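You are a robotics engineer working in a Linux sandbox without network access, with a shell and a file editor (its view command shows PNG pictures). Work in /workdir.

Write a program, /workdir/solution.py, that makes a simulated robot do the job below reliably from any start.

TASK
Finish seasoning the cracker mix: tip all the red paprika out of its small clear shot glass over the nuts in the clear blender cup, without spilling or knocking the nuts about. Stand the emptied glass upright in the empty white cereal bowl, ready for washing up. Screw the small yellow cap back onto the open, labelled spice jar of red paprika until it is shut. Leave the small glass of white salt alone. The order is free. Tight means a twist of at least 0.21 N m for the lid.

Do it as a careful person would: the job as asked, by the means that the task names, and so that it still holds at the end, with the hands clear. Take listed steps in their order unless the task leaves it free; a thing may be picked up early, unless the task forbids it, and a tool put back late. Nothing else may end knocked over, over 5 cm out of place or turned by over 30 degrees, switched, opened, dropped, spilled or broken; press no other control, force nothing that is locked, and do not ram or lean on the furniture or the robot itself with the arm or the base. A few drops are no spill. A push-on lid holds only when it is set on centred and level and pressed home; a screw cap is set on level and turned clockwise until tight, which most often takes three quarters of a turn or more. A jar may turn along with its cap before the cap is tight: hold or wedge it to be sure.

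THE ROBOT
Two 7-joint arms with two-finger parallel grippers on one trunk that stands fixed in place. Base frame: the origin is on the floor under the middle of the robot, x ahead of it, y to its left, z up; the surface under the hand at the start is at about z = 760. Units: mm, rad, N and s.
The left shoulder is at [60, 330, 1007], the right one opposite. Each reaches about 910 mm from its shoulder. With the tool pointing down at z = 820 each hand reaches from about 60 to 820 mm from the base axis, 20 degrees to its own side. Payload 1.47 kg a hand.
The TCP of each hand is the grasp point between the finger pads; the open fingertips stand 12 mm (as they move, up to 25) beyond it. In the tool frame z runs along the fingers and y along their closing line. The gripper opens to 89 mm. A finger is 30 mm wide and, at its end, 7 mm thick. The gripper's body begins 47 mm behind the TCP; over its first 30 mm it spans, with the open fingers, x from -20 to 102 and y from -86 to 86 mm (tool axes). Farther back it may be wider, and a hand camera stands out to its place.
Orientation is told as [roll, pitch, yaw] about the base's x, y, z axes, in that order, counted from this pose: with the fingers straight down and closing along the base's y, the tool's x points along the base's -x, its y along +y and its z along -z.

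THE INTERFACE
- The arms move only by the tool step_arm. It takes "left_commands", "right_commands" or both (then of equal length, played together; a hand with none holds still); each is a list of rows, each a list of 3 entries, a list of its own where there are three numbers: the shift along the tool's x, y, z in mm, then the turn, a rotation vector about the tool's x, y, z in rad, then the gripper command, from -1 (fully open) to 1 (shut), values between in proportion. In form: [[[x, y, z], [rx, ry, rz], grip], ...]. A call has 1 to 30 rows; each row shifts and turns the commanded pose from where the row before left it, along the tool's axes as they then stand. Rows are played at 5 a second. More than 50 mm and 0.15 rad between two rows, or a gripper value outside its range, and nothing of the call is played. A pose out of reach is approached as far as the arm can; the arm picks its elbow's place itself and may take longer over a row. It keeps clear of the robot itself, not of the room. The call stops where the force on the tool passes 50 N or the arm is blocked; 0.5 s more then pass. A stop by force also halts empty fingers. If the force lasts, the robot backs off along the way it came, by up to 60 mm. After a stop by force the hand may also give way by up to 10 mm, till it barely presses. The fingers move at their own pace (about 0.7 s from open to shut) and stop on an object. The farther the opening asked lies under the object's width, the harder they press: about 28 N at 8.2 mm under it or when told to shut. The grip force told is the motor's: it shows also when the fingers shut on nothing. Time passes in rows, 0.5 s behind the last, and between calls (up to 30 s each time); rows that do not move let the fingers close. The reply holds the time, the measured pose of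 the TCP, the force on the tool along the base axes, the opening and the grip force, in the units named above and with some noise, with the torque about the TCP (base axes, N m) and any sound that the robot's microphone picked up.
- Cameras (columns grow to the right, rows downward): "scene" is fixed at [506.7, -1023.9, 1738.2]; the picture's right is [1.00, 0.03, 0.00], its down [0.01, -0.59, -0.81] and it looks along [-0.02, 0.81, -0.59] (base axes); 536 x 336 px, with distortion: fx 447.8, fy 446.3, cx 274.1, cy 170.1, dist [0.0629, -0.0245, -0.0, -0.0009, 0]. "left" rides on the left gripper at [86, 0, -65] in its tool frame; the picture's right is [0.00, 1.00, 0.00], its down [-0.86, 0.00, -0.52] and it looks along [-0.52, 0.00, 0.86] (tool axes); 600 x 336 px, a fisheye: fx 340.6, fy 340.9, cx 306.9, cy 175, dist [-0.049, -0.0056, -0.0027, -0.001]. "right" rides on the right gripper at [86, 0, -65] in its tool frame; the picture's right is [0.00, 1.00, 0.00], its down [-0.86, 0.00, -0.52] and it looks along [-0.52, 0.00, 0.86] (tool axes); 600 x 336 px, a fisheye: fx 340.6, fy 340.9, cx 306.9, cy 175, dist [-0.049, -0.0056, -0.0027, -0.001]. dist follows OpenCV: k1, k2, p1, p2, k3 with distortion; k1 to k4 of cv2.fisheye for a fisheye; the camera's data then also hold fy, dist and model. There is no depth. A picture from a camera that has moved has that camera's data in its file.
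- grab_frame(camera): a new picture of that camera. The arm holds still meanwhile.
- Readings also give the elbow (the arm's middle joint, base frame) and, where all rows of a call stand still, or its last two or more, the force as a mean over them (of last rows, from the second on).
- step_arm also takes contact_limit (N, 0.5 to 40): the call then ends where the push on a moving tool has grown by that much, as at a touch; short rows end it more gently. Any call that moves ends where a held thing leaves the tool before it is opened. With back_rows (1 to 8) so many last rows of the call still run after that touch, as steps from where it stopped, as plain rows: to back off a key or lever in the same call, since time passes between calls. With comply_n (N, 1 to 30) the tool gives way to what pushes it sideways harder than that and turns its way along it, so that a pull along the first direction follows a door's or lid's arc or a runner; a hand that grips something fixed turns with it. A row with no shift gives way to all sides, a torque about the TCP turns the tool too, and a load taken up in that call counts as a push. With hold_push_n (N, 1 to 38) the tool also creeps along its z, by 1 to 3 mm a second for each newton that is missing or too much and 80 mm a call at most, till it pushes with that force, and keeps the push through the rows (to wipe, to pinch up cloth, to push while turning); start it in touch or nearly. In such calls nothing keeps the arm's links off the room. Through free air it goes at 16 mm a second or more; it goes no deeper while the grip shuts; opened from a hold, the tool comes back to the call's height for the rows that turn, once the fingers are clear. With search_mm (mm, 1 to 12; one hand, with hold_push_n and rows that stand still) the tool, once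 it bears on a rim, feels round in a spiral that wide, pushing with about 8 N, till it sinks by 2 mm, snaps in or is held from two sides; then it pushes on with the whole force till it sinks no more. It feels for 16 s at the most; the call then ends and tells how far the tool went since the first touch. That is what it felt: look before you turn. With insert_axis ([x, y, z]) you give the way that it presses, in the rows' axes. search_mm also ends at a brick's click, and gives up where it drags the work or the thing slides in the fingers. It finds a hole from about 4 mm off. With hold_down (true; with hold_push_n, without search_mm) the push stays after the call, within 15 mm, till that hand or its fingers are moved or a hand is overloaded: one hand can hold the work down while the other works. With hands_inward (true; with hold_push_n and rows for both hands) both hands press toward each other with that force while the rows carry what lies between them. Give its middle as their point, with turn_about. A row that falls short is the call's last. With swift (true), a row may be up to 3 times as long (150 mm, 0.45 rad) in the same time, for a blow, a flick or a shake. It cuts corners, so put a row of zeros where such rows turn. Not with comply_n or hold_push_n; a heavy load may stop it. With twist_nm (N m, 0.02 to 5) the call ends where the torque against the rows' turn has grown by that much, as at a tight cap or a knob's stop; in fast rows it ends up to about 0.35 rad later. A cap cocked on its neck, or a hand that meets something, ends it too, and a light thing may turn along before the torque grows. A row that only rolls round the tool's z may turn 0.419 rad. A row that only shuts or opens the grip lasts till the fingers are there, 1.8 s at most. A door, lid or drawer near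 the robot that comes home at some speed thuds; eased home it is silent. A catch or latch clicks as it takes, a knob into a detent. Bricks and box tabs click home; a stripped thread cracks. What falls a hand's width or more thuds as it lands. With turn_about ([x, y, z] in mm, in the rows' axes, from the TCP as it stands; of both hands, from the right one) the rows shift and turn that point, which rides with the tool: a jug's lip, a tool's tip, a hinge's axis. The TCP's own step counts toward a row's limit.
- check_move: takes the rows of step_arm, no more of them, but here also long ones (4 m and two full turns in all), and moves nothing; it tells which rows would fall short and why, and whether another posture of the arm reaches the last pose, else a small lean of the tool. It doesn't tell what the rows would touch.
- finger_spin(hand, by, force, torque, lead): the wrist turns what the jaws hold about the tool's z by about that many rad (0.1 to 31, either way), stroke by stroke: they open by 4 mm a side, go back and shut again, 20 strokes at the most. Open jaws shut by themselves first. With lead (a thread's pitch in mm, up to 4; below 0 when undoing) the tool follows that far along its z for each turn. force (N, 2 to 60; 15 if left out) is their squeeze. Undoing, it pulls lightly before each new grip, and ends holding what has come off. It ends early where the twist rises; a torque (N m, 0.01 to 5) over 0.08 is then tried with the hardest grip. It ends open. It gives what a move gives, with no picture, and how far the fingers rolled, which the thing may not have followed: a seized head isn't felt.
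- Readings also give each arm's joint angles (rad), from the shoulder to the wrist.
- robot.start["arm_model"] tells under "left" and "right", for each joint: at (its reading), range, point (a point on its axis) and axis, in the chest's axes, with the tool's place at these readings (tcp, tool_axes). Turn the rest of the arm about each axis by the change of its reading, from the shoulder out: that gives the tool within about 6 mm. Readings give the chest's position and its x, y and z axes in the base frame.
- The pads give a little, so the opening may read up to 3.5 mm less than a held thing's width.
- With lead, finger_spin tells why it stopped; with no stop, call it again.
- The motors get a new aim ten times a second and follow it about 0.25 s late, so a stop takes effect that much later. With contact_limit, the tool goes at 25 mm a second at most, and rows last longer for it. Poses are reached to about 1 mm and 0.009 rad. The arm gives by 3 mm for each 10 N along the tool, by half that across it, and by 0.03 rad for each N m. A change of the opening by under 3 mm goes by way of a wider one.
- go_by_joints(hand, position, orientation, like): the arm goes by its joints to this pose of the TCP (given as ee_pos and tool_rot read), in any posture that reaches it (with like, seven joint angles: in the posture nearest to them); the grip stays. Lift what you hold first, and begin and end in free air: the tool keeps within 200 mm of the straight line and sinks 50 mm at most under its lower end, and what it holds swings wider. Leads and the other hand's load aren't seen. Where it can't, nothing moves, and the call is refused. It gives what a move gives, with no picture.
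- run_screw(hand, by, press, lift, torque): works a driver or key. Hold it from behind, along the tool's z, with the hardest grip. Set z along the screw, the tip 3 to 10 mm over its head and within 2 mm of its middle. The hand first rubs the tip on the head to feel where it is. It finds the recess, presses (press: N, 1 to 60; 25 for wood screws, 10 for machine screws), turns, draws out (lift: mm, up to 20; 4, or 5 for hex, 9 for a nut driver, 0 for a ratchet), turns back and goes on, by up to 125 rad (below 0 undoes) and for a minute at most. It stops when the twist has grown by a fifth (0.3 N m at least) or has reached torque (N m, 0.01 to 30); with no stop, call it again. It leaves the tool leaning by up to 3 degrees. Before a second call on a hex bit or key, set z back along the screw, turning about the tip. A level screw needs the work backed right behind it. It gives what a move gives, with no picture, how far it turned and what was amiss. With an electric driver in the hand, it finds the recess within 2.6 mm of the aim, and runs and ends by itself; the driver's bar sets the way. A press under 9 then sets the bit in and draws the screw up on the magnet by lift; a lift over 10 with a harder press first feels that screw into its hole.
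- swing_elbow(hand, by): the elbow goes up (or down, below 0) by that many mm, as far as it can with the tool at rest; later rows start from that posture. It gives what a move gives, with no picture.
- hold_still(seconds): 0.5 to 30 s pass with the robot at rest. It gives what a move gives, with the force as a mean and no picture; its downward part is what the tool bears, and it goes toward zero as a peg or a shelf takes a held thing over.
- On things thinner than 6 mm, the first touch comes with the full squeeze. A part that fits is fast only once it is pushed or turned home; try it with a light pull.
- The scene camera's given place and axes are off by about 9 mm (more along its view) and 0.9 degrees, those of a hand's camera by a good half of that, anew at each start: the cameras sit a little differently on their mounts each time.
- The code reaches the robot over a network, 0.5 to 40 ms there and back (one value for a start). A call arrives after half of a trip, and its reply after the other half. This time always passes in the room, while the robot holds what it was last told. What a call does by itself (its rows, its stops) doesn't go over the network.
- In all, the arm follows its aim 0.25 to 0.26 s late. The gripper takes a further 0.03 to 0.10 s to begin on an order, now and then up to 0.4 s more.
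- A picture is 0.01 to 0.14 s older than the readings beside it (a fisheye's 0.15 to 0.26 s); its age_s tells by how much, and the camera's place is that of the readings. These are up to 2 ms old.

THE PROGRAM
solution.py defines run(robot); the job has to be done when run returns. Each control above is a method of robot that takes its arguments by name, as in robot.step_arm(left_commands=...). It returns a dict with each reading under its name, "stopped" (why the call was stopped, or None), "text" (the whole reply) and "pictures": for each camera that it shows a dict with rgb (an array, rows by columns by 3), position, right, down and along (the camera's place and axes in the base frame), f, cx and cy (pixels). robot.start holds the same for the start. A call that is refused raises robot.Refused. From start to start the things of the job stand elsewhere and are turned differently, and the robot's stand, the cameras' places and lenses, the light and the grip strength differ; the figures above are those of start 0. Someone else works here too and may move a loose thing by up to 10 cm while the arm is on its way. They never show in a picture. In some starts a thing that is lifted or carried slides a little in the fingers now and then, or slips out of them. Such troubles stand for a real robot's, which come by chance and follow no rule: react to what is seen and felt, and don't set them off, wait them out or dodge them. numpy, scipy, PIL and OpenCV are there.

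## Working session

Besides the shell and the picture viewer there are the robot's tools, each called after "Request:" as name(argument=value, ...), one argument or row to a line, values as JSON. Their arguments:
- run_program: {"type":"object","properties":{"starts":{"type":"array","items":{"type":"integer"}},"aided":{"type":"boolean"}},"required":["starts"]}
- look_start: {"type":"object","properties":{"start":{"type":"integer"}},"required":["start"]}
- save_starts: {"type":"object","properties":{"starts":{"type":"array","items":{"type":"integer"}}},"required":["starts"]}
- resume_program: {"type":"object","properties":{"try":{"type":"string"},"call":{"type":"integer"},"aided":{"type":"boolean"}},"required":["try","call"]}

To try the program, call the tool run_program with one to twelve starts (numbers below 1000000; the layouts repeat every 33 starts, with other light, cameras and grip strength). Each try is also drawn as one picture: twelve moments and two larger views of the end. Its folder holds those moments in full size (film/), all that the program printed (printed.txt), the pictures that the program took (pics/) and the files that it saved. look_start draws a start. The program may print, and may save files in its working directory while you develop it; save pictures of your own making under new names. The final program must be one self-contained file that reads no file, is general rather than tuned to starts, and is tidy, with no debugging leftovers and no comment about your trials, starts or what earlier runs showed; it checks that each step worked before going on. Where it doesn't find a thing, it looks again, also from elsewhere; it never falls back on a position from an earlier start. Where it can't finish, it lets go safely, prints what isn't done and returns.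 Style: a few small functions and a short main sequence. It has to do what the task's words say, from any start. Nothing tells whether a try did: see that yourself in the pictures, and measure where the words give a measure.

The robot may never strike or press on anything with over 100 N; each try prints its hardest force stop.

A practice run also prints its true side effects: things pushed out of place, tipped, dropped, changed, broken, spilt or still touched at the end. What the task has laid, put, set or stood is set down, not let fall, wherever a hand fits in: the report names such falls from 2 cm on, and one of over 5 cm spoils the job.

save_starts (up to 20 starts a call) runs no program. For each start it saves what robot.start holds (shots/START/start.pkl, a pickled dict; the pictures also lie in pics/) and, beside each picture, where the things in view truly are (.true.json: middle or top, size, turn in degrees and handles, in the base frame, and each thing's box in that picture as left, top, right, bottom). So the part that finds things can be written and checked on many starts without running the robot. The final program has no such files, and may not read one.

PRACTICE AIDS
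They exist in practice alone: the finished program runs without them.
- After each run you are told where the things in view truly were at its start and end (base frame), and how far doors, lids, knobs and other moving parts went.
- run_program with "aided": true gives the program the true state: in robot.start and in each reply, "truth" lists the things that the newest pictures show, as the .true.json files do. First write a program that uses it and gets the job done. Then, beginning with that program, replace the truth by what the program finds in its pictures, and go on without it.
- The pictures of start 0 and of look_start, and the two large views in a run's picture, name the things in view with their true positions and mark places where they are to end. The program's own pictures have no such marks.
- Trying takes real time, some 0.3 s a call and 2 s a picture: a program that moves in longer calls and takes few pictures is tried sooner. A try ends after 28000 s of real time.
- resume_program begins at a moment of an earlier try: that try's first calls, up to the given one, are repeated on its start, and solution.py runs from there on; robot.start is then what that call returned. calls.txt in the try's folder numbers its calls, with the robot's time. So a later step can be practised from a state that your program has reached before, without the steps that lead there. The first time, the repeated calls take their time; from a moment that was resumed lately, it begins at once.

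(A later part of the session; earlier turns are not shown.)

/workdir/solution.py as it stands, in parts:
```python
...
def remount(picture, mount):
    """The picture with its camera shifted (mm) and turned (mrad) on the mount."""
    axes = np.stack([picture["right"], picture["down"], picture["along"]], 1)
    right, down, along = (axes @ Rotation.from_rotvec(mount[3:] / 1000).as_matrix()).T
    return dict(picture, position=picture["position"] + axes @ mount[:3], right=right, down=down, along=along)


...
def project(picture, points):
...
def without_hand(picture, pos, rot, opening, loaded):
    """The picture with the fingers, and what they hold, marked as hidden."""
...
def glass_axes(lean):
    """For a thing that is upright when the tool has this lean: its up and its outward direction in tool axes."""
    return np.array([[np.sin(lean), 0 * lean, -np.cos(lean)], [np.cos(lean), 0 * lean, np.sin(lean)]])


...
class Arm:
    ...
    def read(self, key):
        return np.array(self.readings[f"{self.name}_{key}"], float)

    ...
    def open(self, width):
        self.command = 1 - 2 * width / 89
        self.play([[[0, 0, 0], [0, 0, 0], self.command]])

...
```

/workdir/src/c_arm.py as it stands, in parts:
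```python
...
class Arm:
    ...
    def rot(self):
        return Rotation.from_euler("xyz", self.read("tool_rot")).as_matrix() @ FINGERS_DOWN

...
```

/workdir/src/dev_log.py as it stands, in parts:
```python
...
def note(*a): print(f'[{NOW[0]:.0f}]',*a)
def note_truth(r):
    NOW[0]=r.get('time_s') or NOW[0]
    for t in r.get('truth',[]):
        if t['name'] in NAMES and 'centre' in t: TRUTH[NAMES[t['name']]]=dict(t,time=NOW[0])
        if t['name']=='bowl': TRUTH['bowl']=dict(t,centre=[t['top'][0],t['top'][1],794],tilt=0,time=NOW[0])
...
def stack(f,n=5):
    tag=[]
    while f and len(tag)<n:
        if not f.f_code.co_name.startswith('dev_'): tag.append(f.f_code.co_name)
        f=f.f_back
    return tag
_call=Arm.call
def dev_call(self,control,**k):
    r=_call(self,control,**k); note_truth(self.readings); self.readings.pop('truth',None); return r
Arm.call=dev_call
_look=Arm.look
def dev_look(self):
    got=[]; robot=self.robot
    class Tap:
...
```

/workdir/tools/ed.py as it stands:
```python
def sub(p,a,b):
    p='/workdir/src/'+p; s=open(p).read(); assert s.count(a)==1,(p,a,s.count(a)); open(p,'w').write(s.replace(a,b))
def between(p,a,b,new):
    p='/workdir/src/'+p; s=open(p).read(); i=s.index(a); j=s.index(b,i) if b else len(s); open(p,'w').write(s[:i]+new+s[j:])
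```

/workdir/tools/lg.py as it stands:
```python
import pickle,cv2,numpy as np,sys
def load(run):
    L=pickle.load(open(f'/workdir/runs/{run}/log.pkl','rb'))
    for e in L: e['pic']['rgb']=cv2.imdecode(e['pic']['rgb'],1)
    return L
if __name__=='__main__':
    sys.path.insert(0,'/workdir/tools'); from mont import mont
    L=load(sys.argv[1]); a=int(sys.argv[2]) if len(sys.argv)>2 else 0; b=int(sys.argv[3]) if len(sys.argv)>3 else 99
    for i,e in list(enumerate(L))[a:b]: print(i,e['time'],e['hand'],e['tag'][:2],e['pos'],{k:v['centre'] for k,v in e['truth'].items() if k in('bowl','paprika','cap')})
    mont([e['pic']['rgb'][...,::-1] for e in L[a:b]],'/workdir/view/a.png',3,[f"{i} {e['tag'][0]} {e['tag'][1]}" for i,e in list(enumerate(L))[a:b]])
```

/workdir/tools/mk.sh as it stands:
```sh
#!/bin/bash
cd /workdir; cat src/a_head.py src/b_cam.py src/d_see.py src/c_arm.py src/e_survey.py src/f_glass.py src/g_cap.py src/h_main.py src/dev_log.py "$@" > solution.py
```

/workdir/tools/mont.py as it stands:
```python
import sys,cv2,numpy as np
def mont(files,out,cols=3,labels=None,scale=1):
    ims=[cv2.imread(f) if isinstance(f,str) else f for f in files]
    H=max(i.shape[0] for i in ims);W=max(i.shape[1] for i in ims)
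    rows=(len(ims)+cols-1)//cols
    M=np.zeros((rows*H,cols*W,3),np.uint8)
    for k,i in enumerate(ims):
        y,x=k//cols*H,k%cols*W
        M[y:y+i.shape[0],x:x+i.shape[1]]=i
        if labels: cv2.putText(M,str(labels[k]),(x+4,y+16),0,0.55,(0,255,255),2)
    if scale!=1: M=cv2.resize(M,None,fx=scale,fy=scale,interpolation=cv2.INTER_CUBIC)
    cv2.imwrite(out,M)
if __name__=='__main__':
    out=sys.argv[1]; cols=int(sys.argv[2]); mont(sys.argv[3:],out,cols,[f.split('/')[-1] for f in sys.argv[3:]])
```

View /workdir/view/a.png

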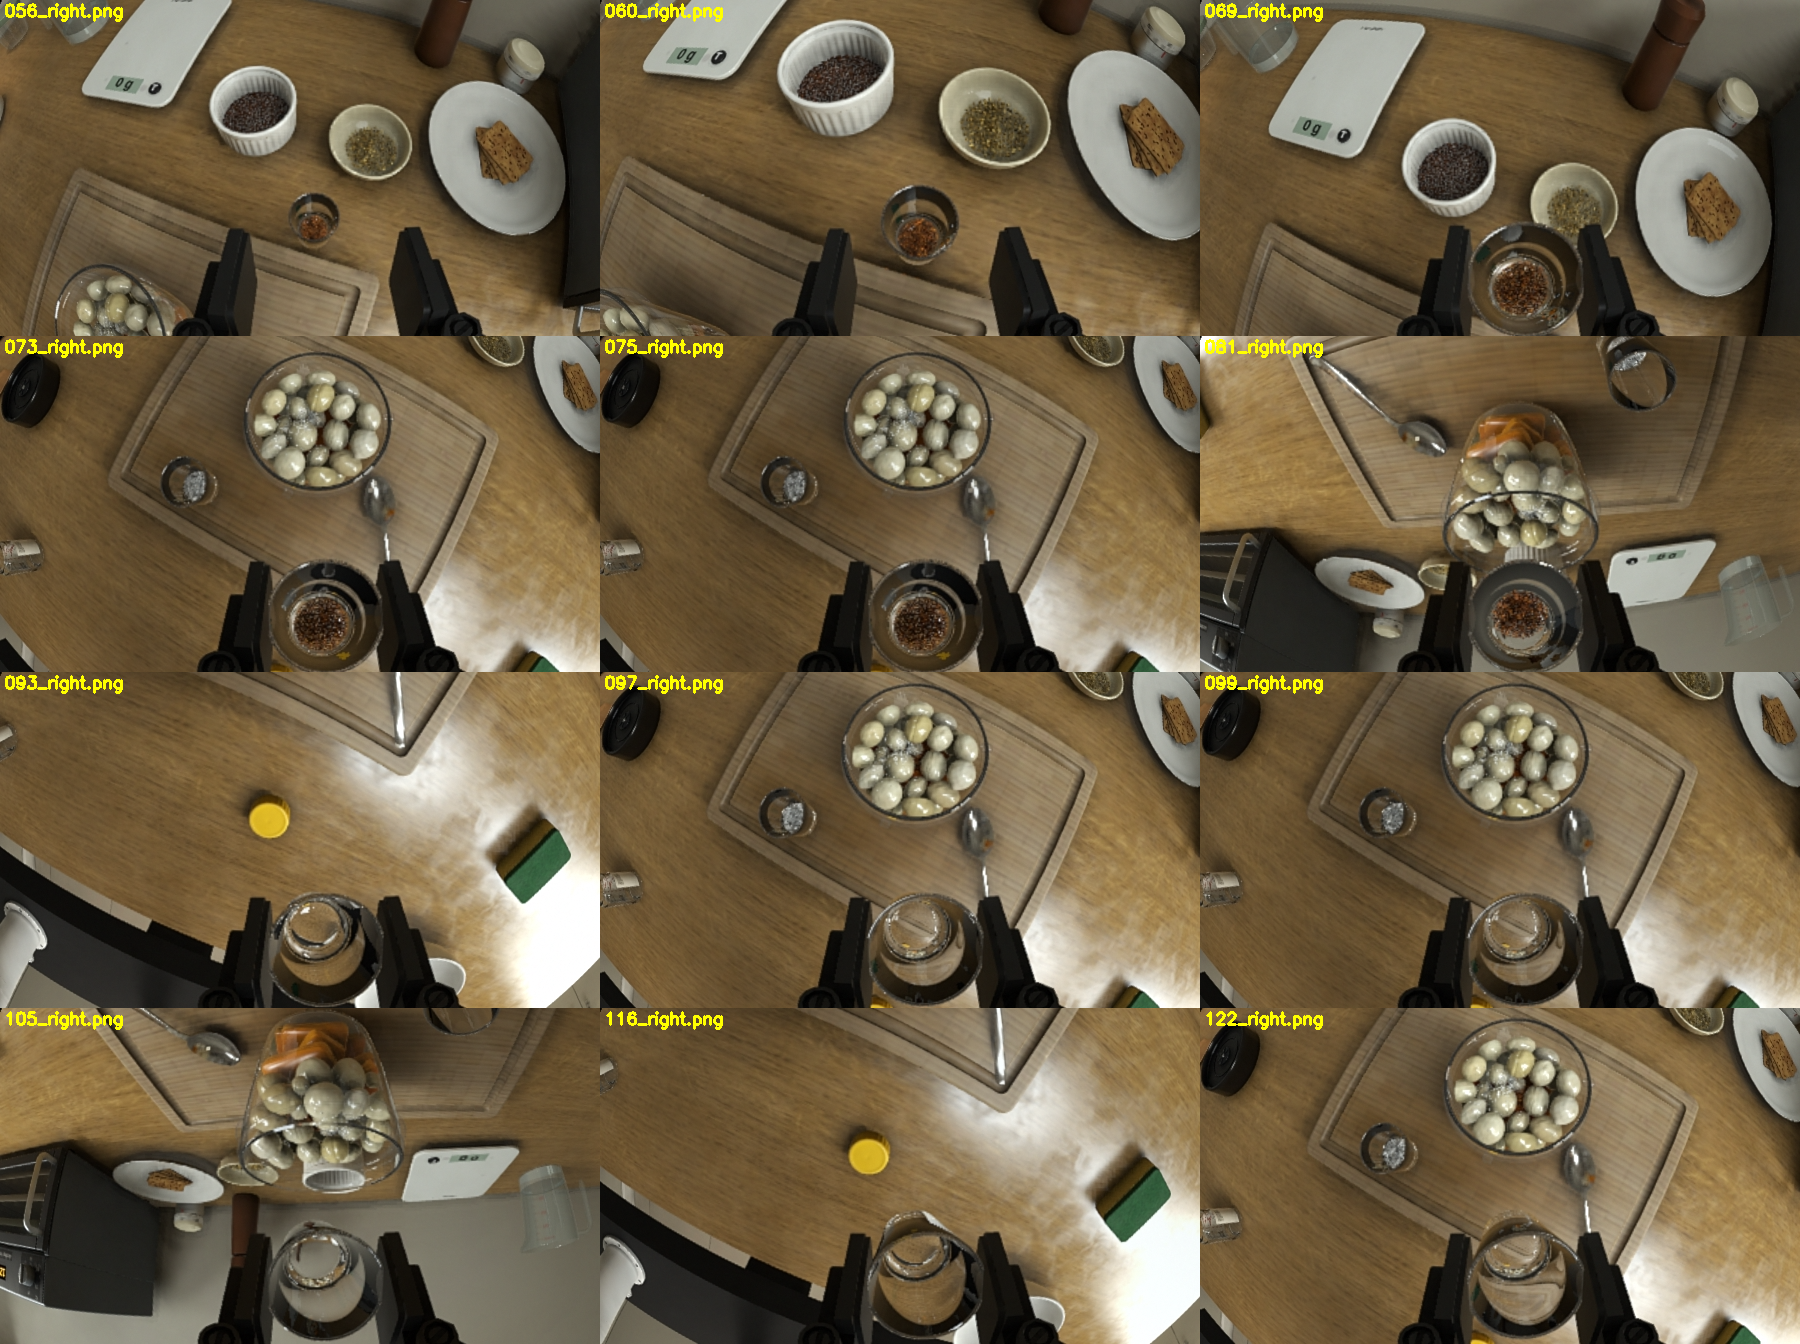

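View /workdir/view/b.png

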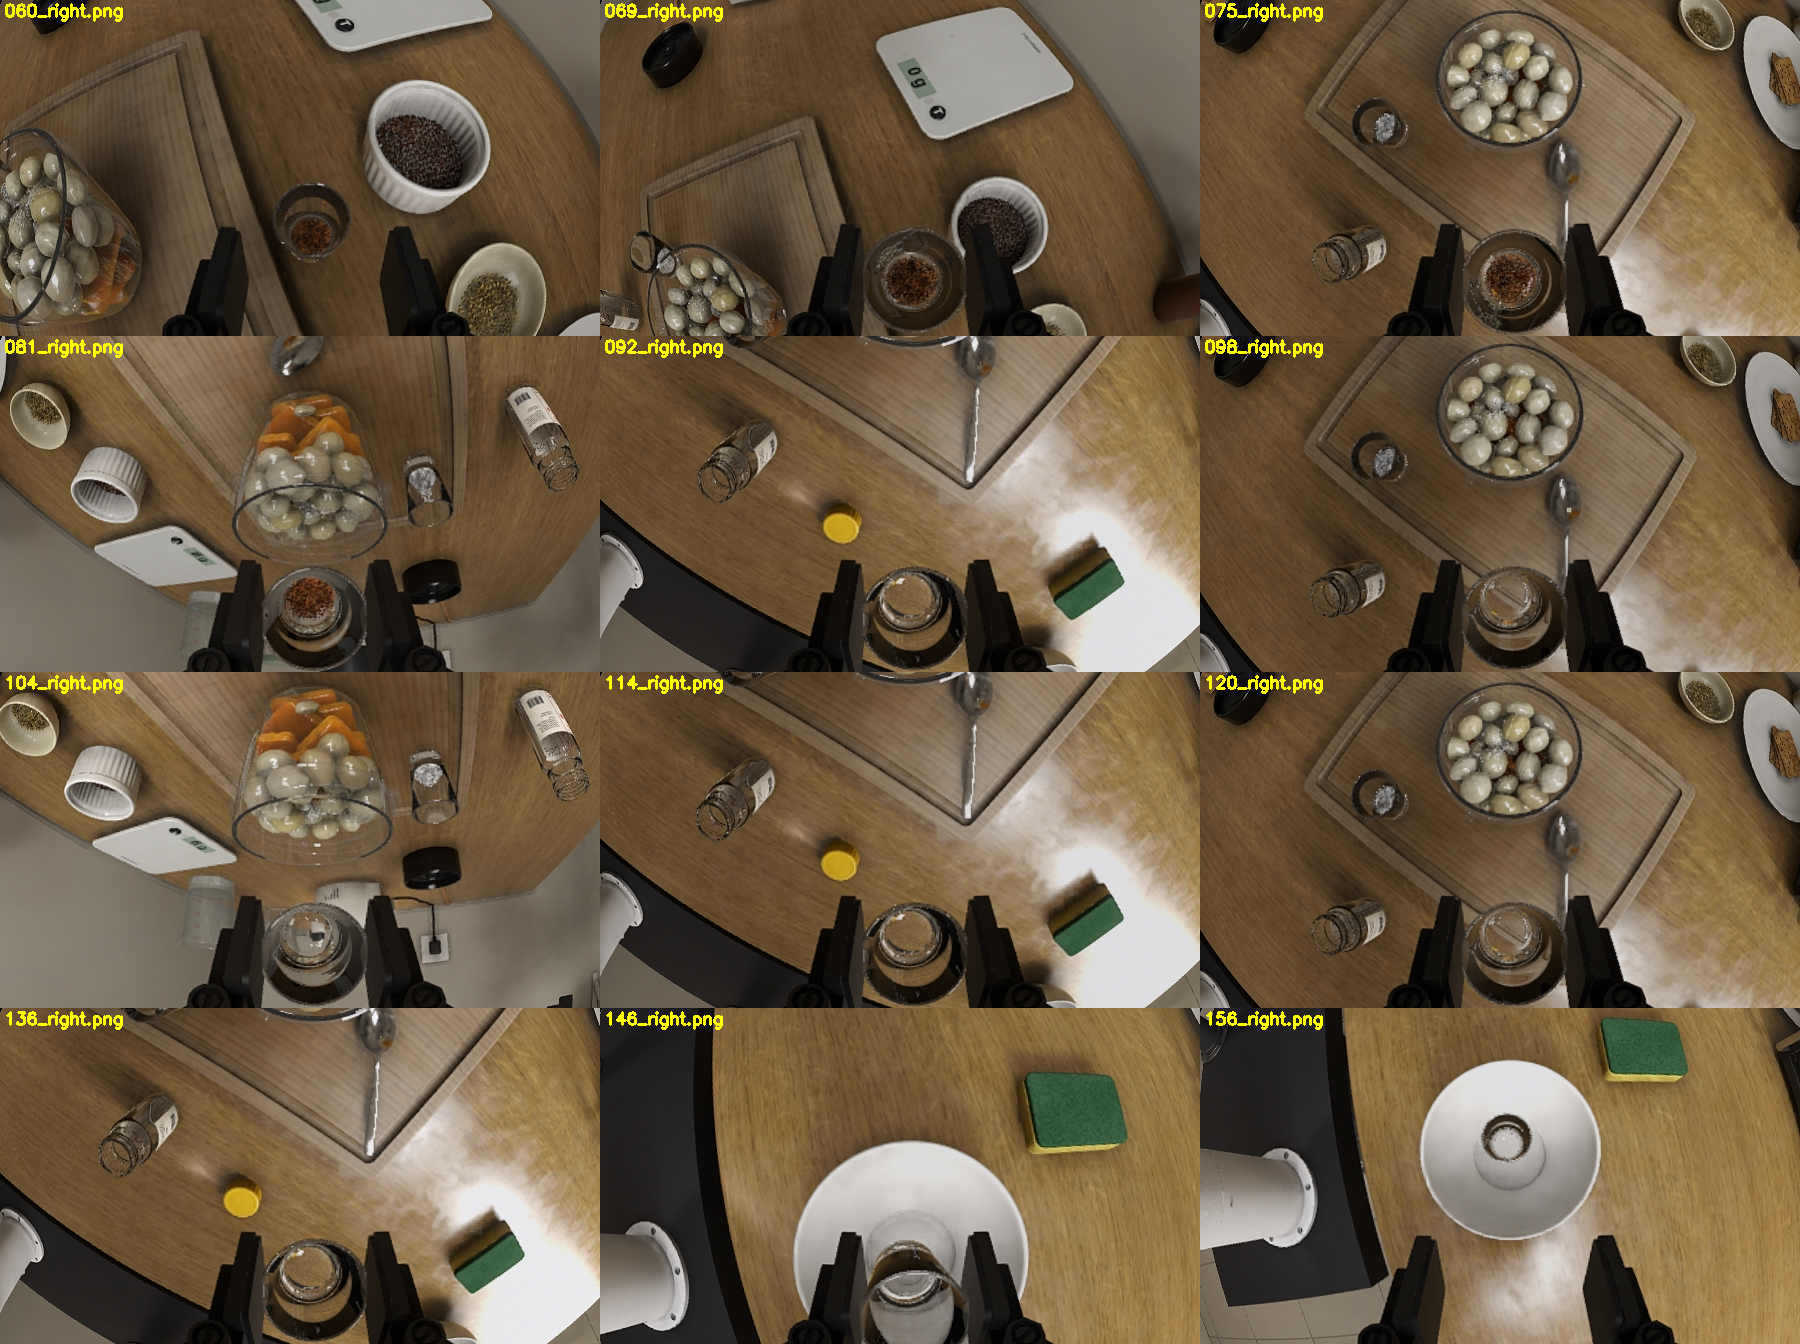

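```bash
cd /workdir && cat runs/023_start210/pics/092_right.json; echo; cat > tools/raw.py <<'EOF'
"""pictures of a run without log.pkl"""
import sys,json,glob,cv2,numpy as np; sys.path.insert(0,'/workdir')
import solution as S
from scipy.spatial.transform import Rotation as Ro
def pic(f):
    j=json.load(open(f[:-4]+'.json')); p={k:(np.array(v,float) if isinstance(v,list) else v) for k,v in j.items()}
    p['rgb']=cv2.imread(f)[...,::-1].copy(); return p
EOF
python3 - <<'EOF'
import sys; sys.path.insert(0,'/workdir/tools')
import lg,numpy as np
np.set_printoptions(suppress=True,precision=4)
L=lg.load('022_start165')
for e in (L[0],L[7],L[13]):
    p=e['pic']; print(p.keys()); print(e['hand'],e['rot'].T@(p['position']-e['pos']), e['rot'].T@np.stack([p['right'],p['down'],p['along']],1), e['mount'])
EOF
```

```text
{"position": [616.5, 72.5, 1053.5], "right": [0.5886, -0.8084, -0.0036], "down": [-0.6896, -0.5045, 0.5196], "along": [-0.4218, -0.3034, -0.8544], "f": 340.6, "cx": 306.9, "cy": 175.0, "fy": 340.9, "dist": [-0.049, -0.0056, -0.0027, -0.001], "model": "fisheye", "age_s": 0.202}
dict_keys(['position', 'right', 'down', 'along', 'f', 'cx', 'cy', 'fy', 'dist', 'model', 'age_s', 'rgb'])
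left [ 85.9008  -0.1392 -63.0007] [[-0.001  -0.856  -0.517 ]
 [ 1.     -0.0016  0.0006]
 [-0.0013 -0.517   0.856 ]] None
dict_keys(['position', 'right', 'down', 'along', 'f', 'cx', 'cy', 'fy', 'dist', 'model', 'age_s', 'rgb'])
right [ 87.6908   0.0807 -63.2375] [[-0.     -0.8564 -0.5165]
 [ 1.     -0.0001  0.0004]
 [-0.0005 -0.5165  0.8564]] None
dict_keys(['position', 'right', 'down', 'along', 'f', 'cx', 'cy', 'fy', 'dist', 'model', 'age_s', 'rgb'])
left [ 85.5763  -0.1704 -63.452 ] [[-0.0002 -0.8556 -0.5178]
 [ 1.      0.     -0.0004]
 [ 0.0004 -0.5178  0.8555]] [ -2.1894  -0.2037   2.6307  -4.3496 -11.2983   4.8742]
```

```bash
cd /workdir && cp solution.py exp/final_v1.py && grep -h "held paprika\|red " runs/022_start*/full.txt | head -30; grep -l "" runs/0*/full.txt | wc -l; python3 - <<'EOF'
import glob,re
for f in sorted(glob.glob('/workdir/runs/0*/full.txt')):
    t=open(f).read()
    m=re.findall(r'held paprika centre \[([^\]]*)\] lean (-?\d+) true \[([^\]]*)\] tilt (\d+) tool (\d+)',t)
    if not m: continue
    import numpy as np
    c=np.array([[float(x) for x in a[2].split()] for a in m]); l=[int(a[1]) for a in m]
    if np.ptp(c,axis=0).max()>3 or max(l)-min(l)>6: print(f.split('/')[-2],l,c[:,[0,2]].round(0).tolist())
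EOF
```

```text
[92] #14 held paprika centre [-22.12   0.    22.57] lean 51 true [-30.11   0.56  30.54] tilt 1 tool 55
[97] #16 held paprika centre [-22.03   0.    22.67] lean 51 true [-30.57   0.42  30.7 ] tilt 22 tool 33
[133] #19 held paprika centre [-16.78   0.    27.6 ] lean 38 true [-24.61   0.71  34.28] tilt 39 tool 0
[133] red 0.0001
[141] #22 held paprika centre [-17.94   0.    26.67] lean 41 true [-23.82   1.16  34.33] tilt 2 tool 39
[206] search [ 0.75  1.5  10.9 ] 5.892678522887309 stopped in row 5 (left hand): it sank and bears again, or is held from two sides; the commanded pose is now the measured one
[92] #14 held paprika centre [-19.81   0.    25.38] lean 51 true [-19.81   0.17  24.75] tilt 0 tool 55
[98] #16 held paprika centre [-21.02   0.    24.03] lean 55 true [-19.64   0.3   24.69] tilt 22 tool 33
[134] #19 held paprika centre [-20.8    0.    24.29] lean 57 true [-19.49   0.57  24.8 ] tilt 55 tool 0
[134] red 0.0000
[142] #22 held paprika centre [-20.77   0.    24.42] lean 55 true [-19.69   0.06  25.55] tilt 2 tool 56
[209] search [-1.65 -1.4  14.  ] 5.701236017577116 stopped in row 5 (left hand): it sank and bears again, or is held from two sides; the commanded pose is now the measured one
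[96] #14 held paprika centre [-20.73   0.    23.93] lean 54 true [-19.63   0.26  24.66] tilt 0 tool 55
[102] #16 held paprika centre [-19.96   0.    24.31] lean 53 true [-19.96  -0.51  24.83] tilt 22 tool 33
[139] #19 held paprika centre [-19.71   0.    24.67] lean 53 true [-19.9    0.49  25.3 ] tilt 55 tool 0
[139] red 0.0000
[148] #22 held paprika centre [-20.92   0.    24.41] lean 55 true [-19.46  -0.03  24.42] tilt 2 tool 53
[90] #14 held paprika centre [-19.14   0.    24.26] lean 51 true [-19.44   0.62  23.32] tilt 0 tool 55
[95] #16 held paprika centre [-20.16   0.    23.68] lean 56 true [-19.93   0.21  23.9 ] tilt 22 tool 33
[131] #19 held paprika centre [-18.88   0.    24.55] lean 54 true [-20.24   0.2   23.9 ] tilt 55 tool 0
[131] red 0.0000
[139] #22 held paprika centre [-18.97   0.    25.01] lean 51 true [-19.8   -0.03  23.84] tilt 1 tool 54
[93] #14 held paprika centre [-19.91   0.    23.5 ] lean 54 true [-19.35  -0.47  23.07] tilt 0 tool 55
[98] #16 held paprika centre [-19.91   0.    23.5 ] lean 54 true [-19.66   0.36  23.59] tilt 22 tool 33
[136] #19 held paprika centre [-19.58   0.    23.95] lean 53 true [-19.77   0.36  23.2 ] tilt 55 tool 0
[136] red 0.0002
[145] #22 held paprika centre [-19.27   0.    24.61] lean 52 true [-19.35  -0.58  23.5 ] tilt 2 tool 53
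[215] search [-2.6  2.7 14.8] 7.517765406425724 stopped in row 5 (left hand): it sank and bears again, or is held from two sides; the commanded pose is now the measured one
[92] #14 held paprika centre [-21.39   0.    24.08] lean 53 true [-18.78  -0.99  23.71] tilt 2 tool 55
[97] #16 held paprika centre [-21.31   0.    24.21] lean 53 true [-18.81  -1.12  23.79] tilt 22 tool 33
24
020_start149 [53, 52, 49, 43] [[-20.0, 25.0], [-20.0, 25.0], [-18.0, 26.0], [-17.0, 27.0]]
020_start154 [55, 56, 47, 52] [[-20.0, 23.0], [-21.0, 24.0], [-18.0, 27.0], [-17.0, 27.0]]
022_start165 [51, 51, 38, 41] [[-30.0, 31.0], [-31.0, 31.0], [-25.0, 34.0], [-24.0, 34.0]]
022_start171 [53, 53, 49, 44] [[-19.0, 24.0], [-19.0, 24.0], [-17.0, 25.0], [-17.0, 26.0]]
022_start192 [53, 54, 49, 46] [[-20.0, 25.0], [-20.0, 25.0], [-20.0, 26.0], [-20.0, 26.0]]
022_start194 [54, 53, 47, 48] [[-19.0, 25.0], [-19.0, 24.0], [-18.0, 24.0], [-18.0, 24.0]]
```

```bash
cd /workdir && python3 - <<'EOF'
import sys; sys.path.insert(0,'tools')
from ed import sub
sub('dev_log.py','''    r=_call(self,control,**k); note_truth(self.readings); self.readings.pop('truth',None); return r''',
'''    r=_call(self,control,**k); note_truth(self.readings); self.readings.pop('truth',None)
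    if self.load and control=='step_arm':
        t=TRUTH.get(self.load); o=f"true {self.rot.T@(np.array(t['centre'])-self.pos)} tilt {t['tilt']}" if t and t['time']==NOW[0] else ''
        note('   .',f'tool {np.degrees(np.arccos(min(1,-self.rot[2,2]))):.0f}','w',self.read('grip_width'),'f',self.read('finger_force'),o)
    return r''')
EOF
bash tools/mk.sh && python3 tools/mock.py 3
```

```text
Done
```

Request:
run_program(
  starts=[206,210],
  aided=true,
)

```text
start 206: the program ran to its end; ended at 284 s after 182 calls; force stops 0; side effects: none; picture: runs/024_start206/film.png
truly, at the start (base frame, mm): paprika glass middle [895.0, -47.0, 788.0], turned 76.0 degrees; blender cup middle [748.0, 51.0, 838.0], turned -90.0 degrees; bowl top [407.0, -284.0, 768.0], turned -49.0 degrees; spice jar middle [466.0, 330.0, 810.0], turned 170.0 degrees; dehydrator timer dial middle [879.0, -628.0, 975.0], turned to 0.0 degrees (shut 0.0, open 300.0)
truly, at the end (base frame, mm): paprika glass middle [406.0, -280.0, 796.0], turned 129.0 degrees; blender cup middle [748.0, 51.0, 838.0], turned -90.0 degrees; bowl top [407.0, -284.0, 768.0], turned -49.0 degrees; spice jar middle [467.0, 331.0, 810.0], turned 168.0 degrees; lid middle [467.0, 331.0, 855.0], turned 165.0 degrees; cereal bowl middle [407.0, -284.0, 794.0], turned -49.0 degrees
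truly, parts that move: dehydrator timer dial turns from 0 (shut) to 300 (open) degrees: 0 at the start, 0 to 0 on the way, 0 at the end; blender beater turns from 0 (shut) to 360 (open) degrees: -0 at the start, -0 to -0 on the way, -0 at the end; pulse button slides from 0 (shut) to 3 (open) mm: -0 at the start, -0 to -0 on the way, -0 at the end; blender switch turns from 0 (shut) to 60 (open) degrees: 0 at the start, 0 to 0 on the way, 0 at the end
[214] search [-1.05  1.8  11.4 ] 7.413053096831277 stopped in row 5 (left hand): it sank and bears again, or is held from two sides; the commanded pose is now the measured one
Done

start 210: the program ran to its end; ended at 351 s after 215 calls; force stops 0; side effects: none; picture: runs/024_start210/film.png
truly, at the start (base frame, mm): paprika glass middle [797.0, 73.0, 788.0], turned 69.0 degrees; blender cup middle [648.0, 101.0, 838.0], turned -90.0 degrees; bowl top [355.0, -361.0, 768.0], turned -67.0 degrees; spice jar middle [452.0, 139.0, 810.0], turned -68.0 degrees
truly, at the end (base frame, mm): paprika glass middle [353.0, -355.0, 796.0], turned 77.0 degrees; blender cup middle [648.0, 101.0, 838.0], turned -90.0 degrees; bowl top [355.0, -361.0, 768.0], turned -67.0 degrees; spice jar middle [452.0, 139.0, 810.0], turned -68.0 degrees; cereal bowl middle [355.0, -361.0, 794.0], turned -67.0 degrees; blender beater middle [560.0, 520.0, 788.0], turned to -0.0 degrees (shut 0.0, open 360.0); black blender lid middle [560.0, 520.0, 783.0], turned -70.0 degrees; wooden spatula middle [520.0, 790.0, 766.0], turned -82.0 degrees; sponge middle [525.0, -285.0, 776.0]
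truly, parts that move: blender beater turns from 0 (shut) to 360 (open) degrees: -0 at the start, -0 to -0 on the way, -0 at the end; dehydrator heat dial turns from 0 (shut) to 300 (open) degrees: 0 at the start, 0 to 0 on the way, 0 at the end; dehydrator door turns from 0 (shut) to 125 (open) degrees: 0 at the start, 0 to 0 on the way, 0 at the end; pulse button slides from 0 (shut) to 3 (open) mm: -0 at the start, -0 to -0 on the way, -0 at the end; blender switch turns from 0 (shut) to 60 (open) degrees: 0 at the start, 0 to 0 on the way, 0 at the end
[285] search [ 0.   1.2 15.3] 6.897754329345958 stopped in row 5 (left hand): it sank and bears again, or is held from two sides; the commanded pose is now the measured one
Done
```

```bash
cd /workdir && sed -n 1,28p runs/024_start206/full.txt | cut -c1-150; echo; grep -v "locate\|pour az" runs/024_start210/full.txt | sed -n 2,62p | cut -c1-150
```

```text
[56] found {'cap': (0.74, [1.0, -0.5, 0.0]), 'bowl': (0.68, [0.0, 1.5, 0.0]), 'cup': (0.39, [4.0, -3.5, 0.0]), 'salt': (0.43, [0.5, -0.5, 0.0]), 'papr
[56] grip right 18.0 (55, 2, 7)
[77] #12 locate paprika ['sight', 'pick_glass'] score 0.32 shift 1.6 err [-0.5 -0.5]
[80] #13 locate paprika ['sight', 'pick_glass'] score 0.38 shift 0.0 err [-0.5 -0.5]
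[90]    . tool 55 w 41.0 f 20.8 true [-19.41  -0.32  23.96] tilt 1
[91] #14 held paprika centre [-19.39   0.    25.75] lean 52 true [-20.15  -0.45  24.33] tilt 1 tool 55
[94]    . tool 33 w 41.0 f 20.9 true [-19.94  -0.47  24.37] tilt 22
[95] #15 locate cup ['sight', 'pour'] score 0.56 shift 1.0 err [ 3.  -3.5]
[96] #16 held paprika centre [-20.04   0.    24.89] lean 54 true [-20.12  -0.47  24.12] tilt 22 tool 33
[96] pour az 150 0 -35.0
[102]    . tool 0 w 40.3 f 20.7 true [-19.41  -0.78  24.2 ] tilt 53
[104]    . tool 21 w 40.3 f 20.8 true [-20.     0.06  23.91] tilt 74
[105] #17 locate cup ['sight', 'pour'] score 0.44 shift 2.8 err [ 1.  -1.5]
[107]    . tool 31 w 40.3 f 20.9 true [-19.44  -0.38  24.1 ] tilt 85
[108]    . tool 31 w 40.3 f 20.7 true [-18.81  -0.31  24.42] tilt 84
[114]    . tool 71 w 40.3 f 20.4 true [-19.86   0.    23.9 ] tilt 125
[118]    . tool 96 w 40.3 f 21.5 true [-19.84  -0.03  23.73] tilt 150
[128]    . tool 0 w 40.3 f 20.2 true [-19.31  -0.46  23.84] tilt 53
[132]    . tool 0 w 40.3 f 20.6 true [-19.92  -0.57  24.4 ] tilt 53
[133] #18 held paprika centre [-19.54   0.    25.12] lean 53 true [-19.92  -0.6   24.5 ] tilt 53 tool 0
[133] red 0.0000
[137]    . tool 33 w 40.3 f 20.8 true [-19.57  -0.7   24.88] tilt 21
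[138] #19 locate bowl ['sight', 'stand_in_bowl'] score 0.62 shift 0.0 err [0.  1.5]
[141]    . tool 53 w 40.1 f 20.8 true [-19.39  -1.84  24.66] tilt 3
[142] #20 locate bowl ['sight', 'stand_in_bowl'] score 0.53 shift 1.0 err [1.  1.5]
[143] #21 held paprika centre [-20.79   0.    25.28] lean 54 true [-19.5   -1.8   24.66] tilt 3 tool 53
[145]    . tool 54 w 40.1 f 21.0 true [-20.36  -2.03  23.22] tilt 6
[146]    . tool 55 w 40.1 f 20.8 true [-20.58  -1.47  23.88] tilt 7

[58] grip right 69.0 (55, 2, 7)
[92]    . tool 55 w 39.9 f 27.5 true [-31.43  -1.7   28.65] tilt 11
[93] #14 held paprika centre [-22.41   0.    23.9 ] lean 59 true [-31.5   -1.87  28.89] tilt 11 tool 55
[96]    . tool 33 w 39.9 f 28.2 true [-32.36  -1.67  28.33] tilt 13
[98] #16 held paprika centre [-22.7    0.    23.41] lean 60 true [-31.94  -1.91  28.35] tilt 12 tool 33
[104]    . tool 0 w 39.9 f 27.1 true [-31.54  -1.65  29.14] tilt 45
[106]    . tool 15 w 39.9 f 27.8 true [-31.79  -1.63  29.16] tilt 60
[107]    . tool 15 w 39.9 f 27.8 true [-31.33  -2.06  29.06] tilt 60
[109]    . tool 25 w 39.9 f 28.0 true [-31.38  -1.51  28.85] tilt 70
[116]    . tool 66 w 39.9 f 28.5 true [-30.1   -2.62  29.97] tilt 107
[120]    . tool 90 w 39.9 f 28.0 true [-30.52  -2.44  29.84] tilt 132
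[129]    . tool 0 w 39.9 f 27.6 true [-30.46  -2.28  29.4 ] tilt 42
[132]    . tool 0 w 39.9 f 27.0 true [-30.33  -2.41  30.24] tilt 42
[133] #18 held paprika centre [-20.61   0.    26.04] lean 56 true [-30.38  -2.39  29.34] tilt 42 tool 0
[133] red 0.0056
[136]    . tool 33 w 39.9 f 28.0 true [-30.39  -2.2   30.4 ] tilt 9
[138] #20 held paprika centre [-21.06   0.    25.61] lean 57 true [-30.79  -1.73  30.03] tilt 9 tool 33
[144]    . tool 0 w 39.9 f 28.3 true [-30.93  -2.47  29.64] tilt 42
[145]    . tool 18 w 39.9 f 28.0 true [-30.88  -1.94  29.74] tilt 59
[148]    . tool 28 w 39.9 f 28.1 true [-30.75  -1.78  29.77] tilt 69
[154]    . tool 69 w 39.9 f 28.4 true [-29.54  -1.79  30.6 ] tilt 107
[158]    . tool 93 w 39.9 f 28.2 true [-28.82  -2.71  30.72] tilt 131
[167]    . tool 0 w 39.9 f 27.2 true [-29.13  -2.38  30.35] tilt 38
[171]    . tool 0 w 39.9 f 28.3 true [-29.32  -2.46  30.29] tilt 38
[172] #22 held paprika centre [-19.6    0.    27.67] lean 52 true [-29.33  -2.66  30.29] tilt 38 tool 0
[172] red 0.0020
[174]    . tool 33 w 39.9 f 28.5 true [-28.83  -2.05  30.52] tilt 7
[176] #24 held paprika centre [-19.94   0.    27.22] lean 53 true [-29.15  -2.11  31.16] tilt 7 tool 33
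[182]    . tool 0 w 39.9 f 27.8 true [-29.02  -2.09  30.69] tilt 38
[184]    . tool 22 w 39.9 f 28.0 true [-28.15  -1.83  32.11] tilt 56
[186]    . tool 32 w 39.9 f 28.3 true [-27.57  -2.19  31.81] tilt 66
[193]    . tool 72 w 39.9 f 27.5 true [-27.98  -2.06  31.9 ] tilt 106
[197]    . tool 97 w 39.9 f 27.9 true [-27.56  -2.08  31.54] tilt 131
[206]    . tool 0 w 39.9 f 27.9 true [-27.85  -2.46  31.54] tilt 35
[210]    . tool 0 w 39.9 f 27.9 true [-28.15  -2.27  31.91] tilt 35
[211] #26 held paprika centre [-18.62   0.    28.72] lean 50 true [-28.24  -2.38  32.05] tilt 35 tool 0
[211] red 0.0005
[215]    . tool 33 w 39.9 f 27.5 true [-27.61  -2.26  31.94] tilt 4
[218]    . tool 50 w 39.9 f 27.6 true [-26.89  -2.    31.87] tilt 18
[220] #29 held paprika centre [-18.29   0.    29.19] lean 49 true [-27.41  -1.75  31.69] tilt 18 tool 50
[222]    . tool 49 w 39.9 f 28.6 true [-27.19  -1.84  31.56] tilt 18
[225]    . tool 49 w 39.9 f 27.7 true [-27.19  -2.38  32.18] tilt 18
[225] set down [-0.  -0.4 11.6]
[226]    . tool 49 w 57.0 f 0.0 true [-24.42  -4.53  39.98] tilt 0
[248]    . tool 0 w 38.7 f 27.8 true [ 0.41  0.02 17.7 ] tilt 0
[249] #33 held cap centre [ 0.39  0.   17.9 ] lean 0 true [-0.18  0.28 17.8 ] tilt 0 tool 0
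[253]    . tool 0 w 38.7 f 27.5 true [ 0.42  0.26 17.2 ] tilt 1
[257] holder right 110.0 [ 0.5  0.8  0.   1.8  1.6  1.4 -2.6]
[271]    . tool 0 w 38.7 f 27.9 true [ 0.31 -0.49 17.7 ] tilt 1
[272]    . tool 0 w 38.7 f 27.9 true [ 0.26 -0.19 17.3 ] tilt 0
[274]    . tool 0 w 38.7 f 27.5 true [ 0.36 -0.43 17.7 ] tilt 1
[275] #37 held cap centre [ 0.05  0.   17.4 ] lean -1 true [ 0.12 -0.51 17.8 ] tilt 1 tool 0
[276]    . tool 0 w 38.7 f 27.4 true [-0.05 -0.11 17.5 ] tilt 1
[277]    . tool 0 w 38.7 f 28.1 true [ 0.02 -0.17 17.7 ] tilt 0
[278]    . tool 0 w 38.7 f 27.6 true [-0.33  0.02 18.3 ] tilt 1
[280]    . tool 0 w 38.7 f 27.8 true [-0.04 -0.43 18.  ] tilt 1
[280] touch [-0.8 -0.6 27. ] 18.598314449085365
[285]    . tool 0 w 38.7 f 27.8 true [-0.15 -0.02 17.3 ] tilt 0
[285] search [ 0.   1.2 15.3] 6.897754329345958 stopped in row 5 (left hand): it sank and bears again, or is held from two sides; the commanded pose i
[325] #38 held cap centre [-0.62  0.   17.  ] lean -1 true [-0.76  0.54 17.6 ] tilt 0 tool 0
[325] turned 254.0 4.598349334439149 -0.023333333333333355
```

```bash
cd /workdir && cat tools/inhand.py | head -50; cat > tools/held.py <<'EOF'
"""all pictures with a held glass and its true pose in tool axes"""
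import sys,glob,pickle,numpy as np,cv2; sys.path[:0]=['/workdir','/workdir/tools']
import solution as S, lg
def collect(pattern='0[12]*'):
    out=[]
    for d in sorted(glob.glob('/workdir/runs/'+pattern)):
        run=d.split('/')[-1]
        try: L=lg.load(run)
        except Exception: continue
        for i,e in enumerate(L):
            if e.get('load')!='paprika' or not e['loaded'] or e['mount'] is None or 'paprika' not in e['truth']: continue
            t=e['truth']['paprika']
            if t['time']!=e['time'] or e['width']<30: continue
            p=S.without_hand(S.remount(e['pic'],e['mount']),e['pos'],e['rot'],e['width'],True)
            c=e['rot'].T@(np.array(t['centre'],float)-e['pos'])
            # lean from tilt: the tool's own lean in its x-z plane
            up=e['rot'].T@S.UP; own=np.degrees(np.arctan2(up[0],-up[2]))
            cand=[own+t['tilt'],own-t['tilt']]
            out.append(dict(run=run,i=i,tag=e['tag'][:3],pic=p,pos=e['pos'],rot=e['rot'],c=c,cand=cand,own=own,top=e['top'],lean=e['lean'],tilt=t['tilt']))
    return out
if __name__=='__main__':
    D=collect(); pickle.dump(D,open('/workdir/exp/held.pkl','wb')); print(len(D),len({d['run'] for d in D}))
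EOF
python3 tools/held.py
```

```text
import sys; sys.path[:0]=['/workdir/tools']
from lg import load
import numpy as np
for run in sys.argv[1:]:
    print(run)
    for i,e in enumerate(load(run)):
        if i<10: continue
        o=''
        for k in('paprika','cap'):
            t=e['truth'].get(k)
            if t and np.linalg.norm(np.array(t['centre'])-e['pos'])<70 : o+=f" {k} {(e['rot'].T@(np.array(t['centre'])-e['pos'])).round(1)} tilt {t['tilt']} tool {np.degrees(np.arccos(-e['rot'][2,2])):.0f} age {e['time']-t['time']:.0f} w {e['width']}"
        if o: print(' ',i,e['time'],e['hand'],e['tag'][:2],o)
333 37
```

```bash
cd /workdir && cat > tools/h1.py <<'EOF'
import sys,pickle,numpy as np,cv2; sys.path[:0]=['/workdir','/workdir/tools']
import solution as S
from mont import mont
np.set_printoptions(suppress=True,precision=1,linewidth=200)
D=pickle.load(open('/workdir/exp/held.pkl','rb'))
def truth(d):
    # lean consistent with the pivot near the rim
    best=min(d['cand'],key=lambda l:abs(l-50) if d['tilt']>5 else 0)
    l=np.radians(best if d['tilt']>2 else d['own']); return d['c']+28*S.glass_axes(l)[0],l
def draw(d,top,lean,im,col,k=3,rings=((20.5,0),(14.2,-42),(15.7,-54))):
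    up,out=S.glass_axes(lean); t=np.linspace(0,2*np.pi,40)[:,None]
    for r,h in rings:
        px=S.project(d['pic'],d['pos']+(top+h*up+r*(np.cos(t)*out+np.sin(t)*[0,1,0]))@d['rot'].T)
        for p in px: cv2.circle(im,tuple((((p-[220,190])+.5)*k-.5).round().astype(int)),1,col,-1)
def crop(d,k=3): return cv2.resize(np.clip(255*(d['pic']['rgb'][190:,220:400,::-1]/255.)**.7,0,255).astype(np.uint8),None,fx=k,fy=k,interpolation=cv2.INTER_CUBIC)
if __name__=='__main__':
    sel=[d for d in D if (d['run'],d['i']) in [('024_start210',14),('024_start210',18),('024_start210',29),('022_start165',14),('022_start165',19),('022_start165',22),('024_start206',14),('024_start206',18),('024_start206',21)]]
    ims=[]
    for d in sel:
        im=crop(d); top,l=truth(d); draw(d,top,l,im,(0,255,0)); ims.append(im); print(d['run'],d['i'],top,np.degrees(l).round())
    mont(ims,'/workdir/view/a.png',3,[f"{d['run']} {d['i']}" for d in sel])
EOF
python3 tools/h1.py
```

```text
022_start165 14 [-7.2  0.6 14.4] 55.0
022_start165 19 [-6.9  0.7 12.6] 39.0
022_start165 22 [-6.4  1.2 12.4] 39.0
024_start206 14 [ 2.7 -0.4  8.2] 55.0
024_start206 18 [ 2.5 -0.6  7.8] 53.0
024_start206 21 [ 3.8 -1.8  9.1] 56.0
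024_start210 14 [-12.1  -1.9   8.7] 44.0
024_start210 18 [-11.6  -2.4   8.6] 42.0
024_start210 29 [-1.5 -1.7 21.1] 68.0
```

View /workdir/view/a.png

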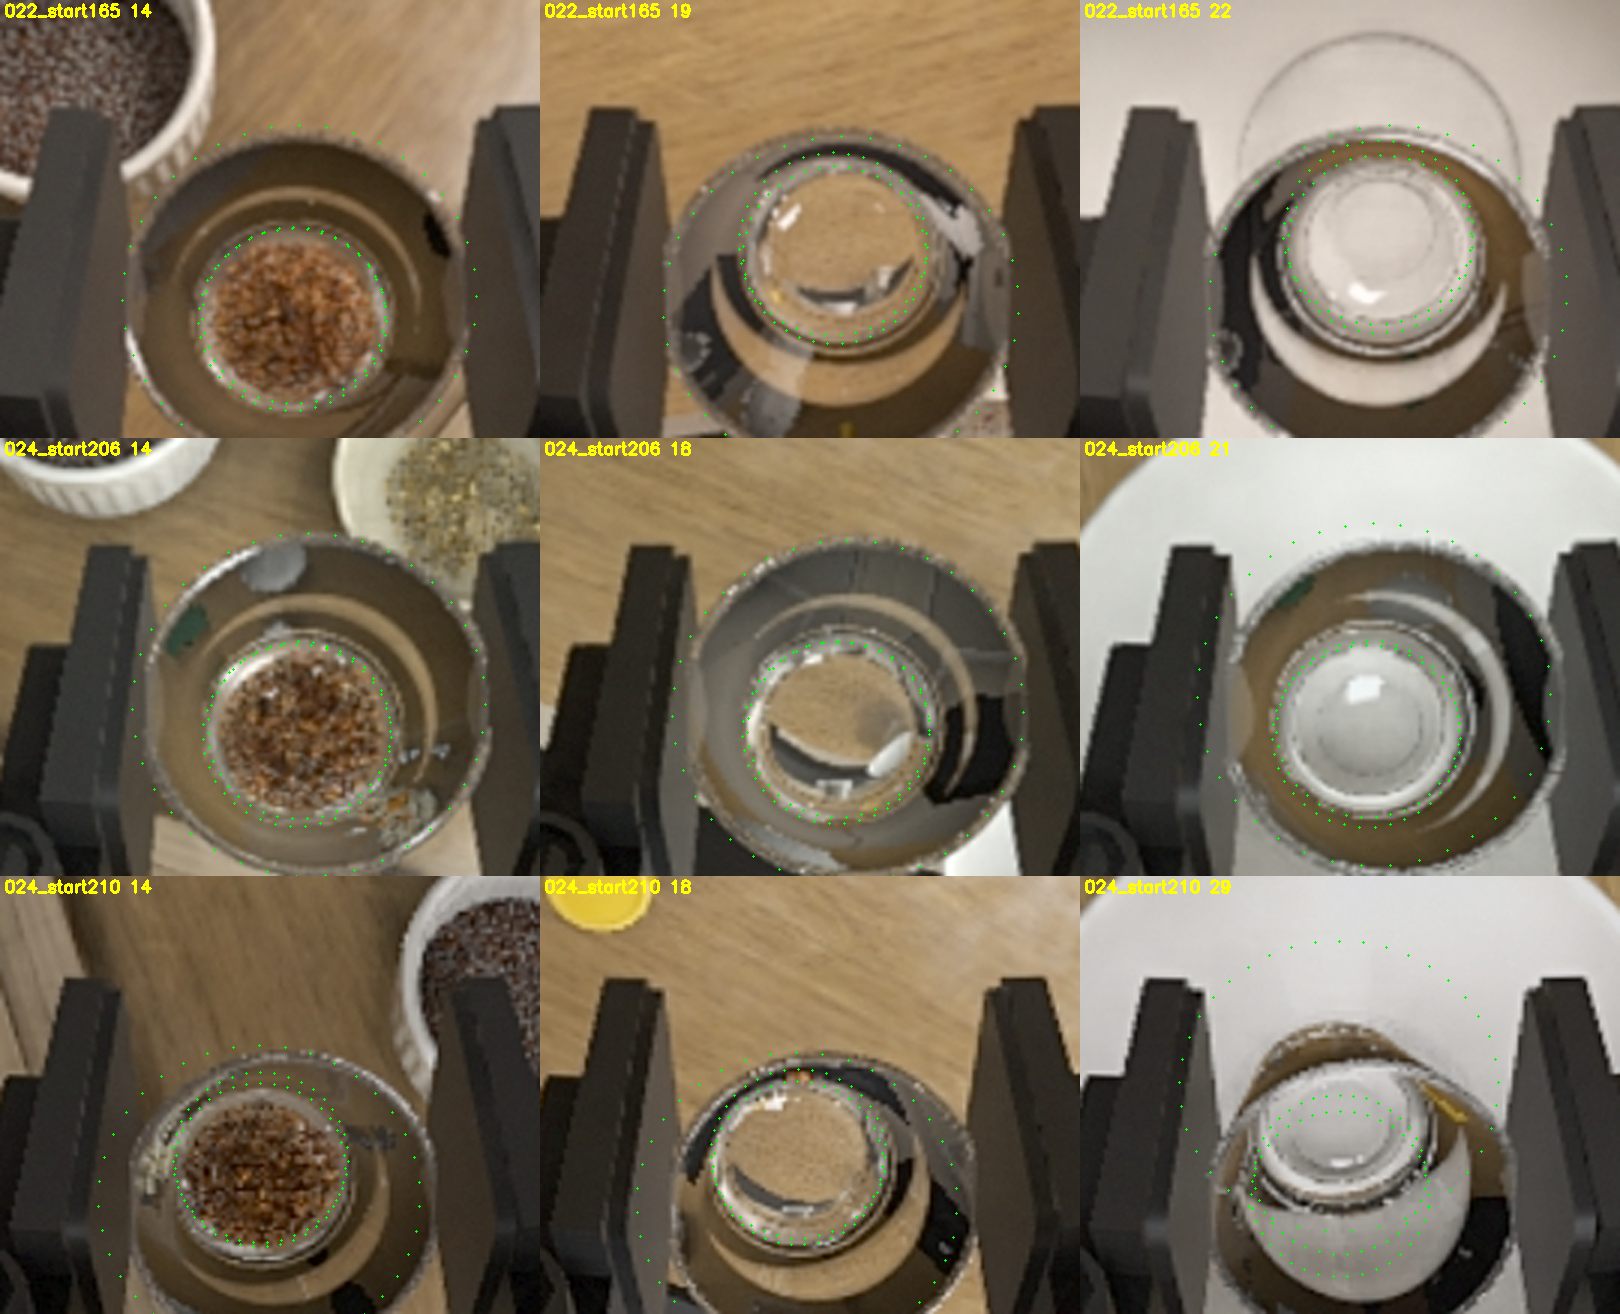

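```bash
cd /workdir && python3 - <<'EOF'
import sys,pickle,numpy as np,cv2; sys.path[:0]=['/workdir','/workdir/tools']
from mont import mont
import lg
def crop(b,k=3): return cv2.resize(np.clip(255*(b[190:,220:400]/255.)**.8,0,255).astype(np.uint8),None,fx=k,fy=k,interpolation=cv2.INTER_CUBIC)
ims=[];lab=[]
for r,n in [('023_start210',x) for x in ('069','092','114','136','146')]+[('023_start206',x) for x in ('069',)]:
    ims.append(crop(cv2.imread(f'runs/{r}/pics/{n}_right.png'))); lab.append(r+' '+n)
L=lg.load('024_start210')
for i in (22,26,29): ims.append(crop(L[i]['pic']['rgb'][...,::-1])); lab.append(f'024_210 {i}')
mont(ims,'view/a.png',3,lab)
EOF
```

```text
(no output)
```

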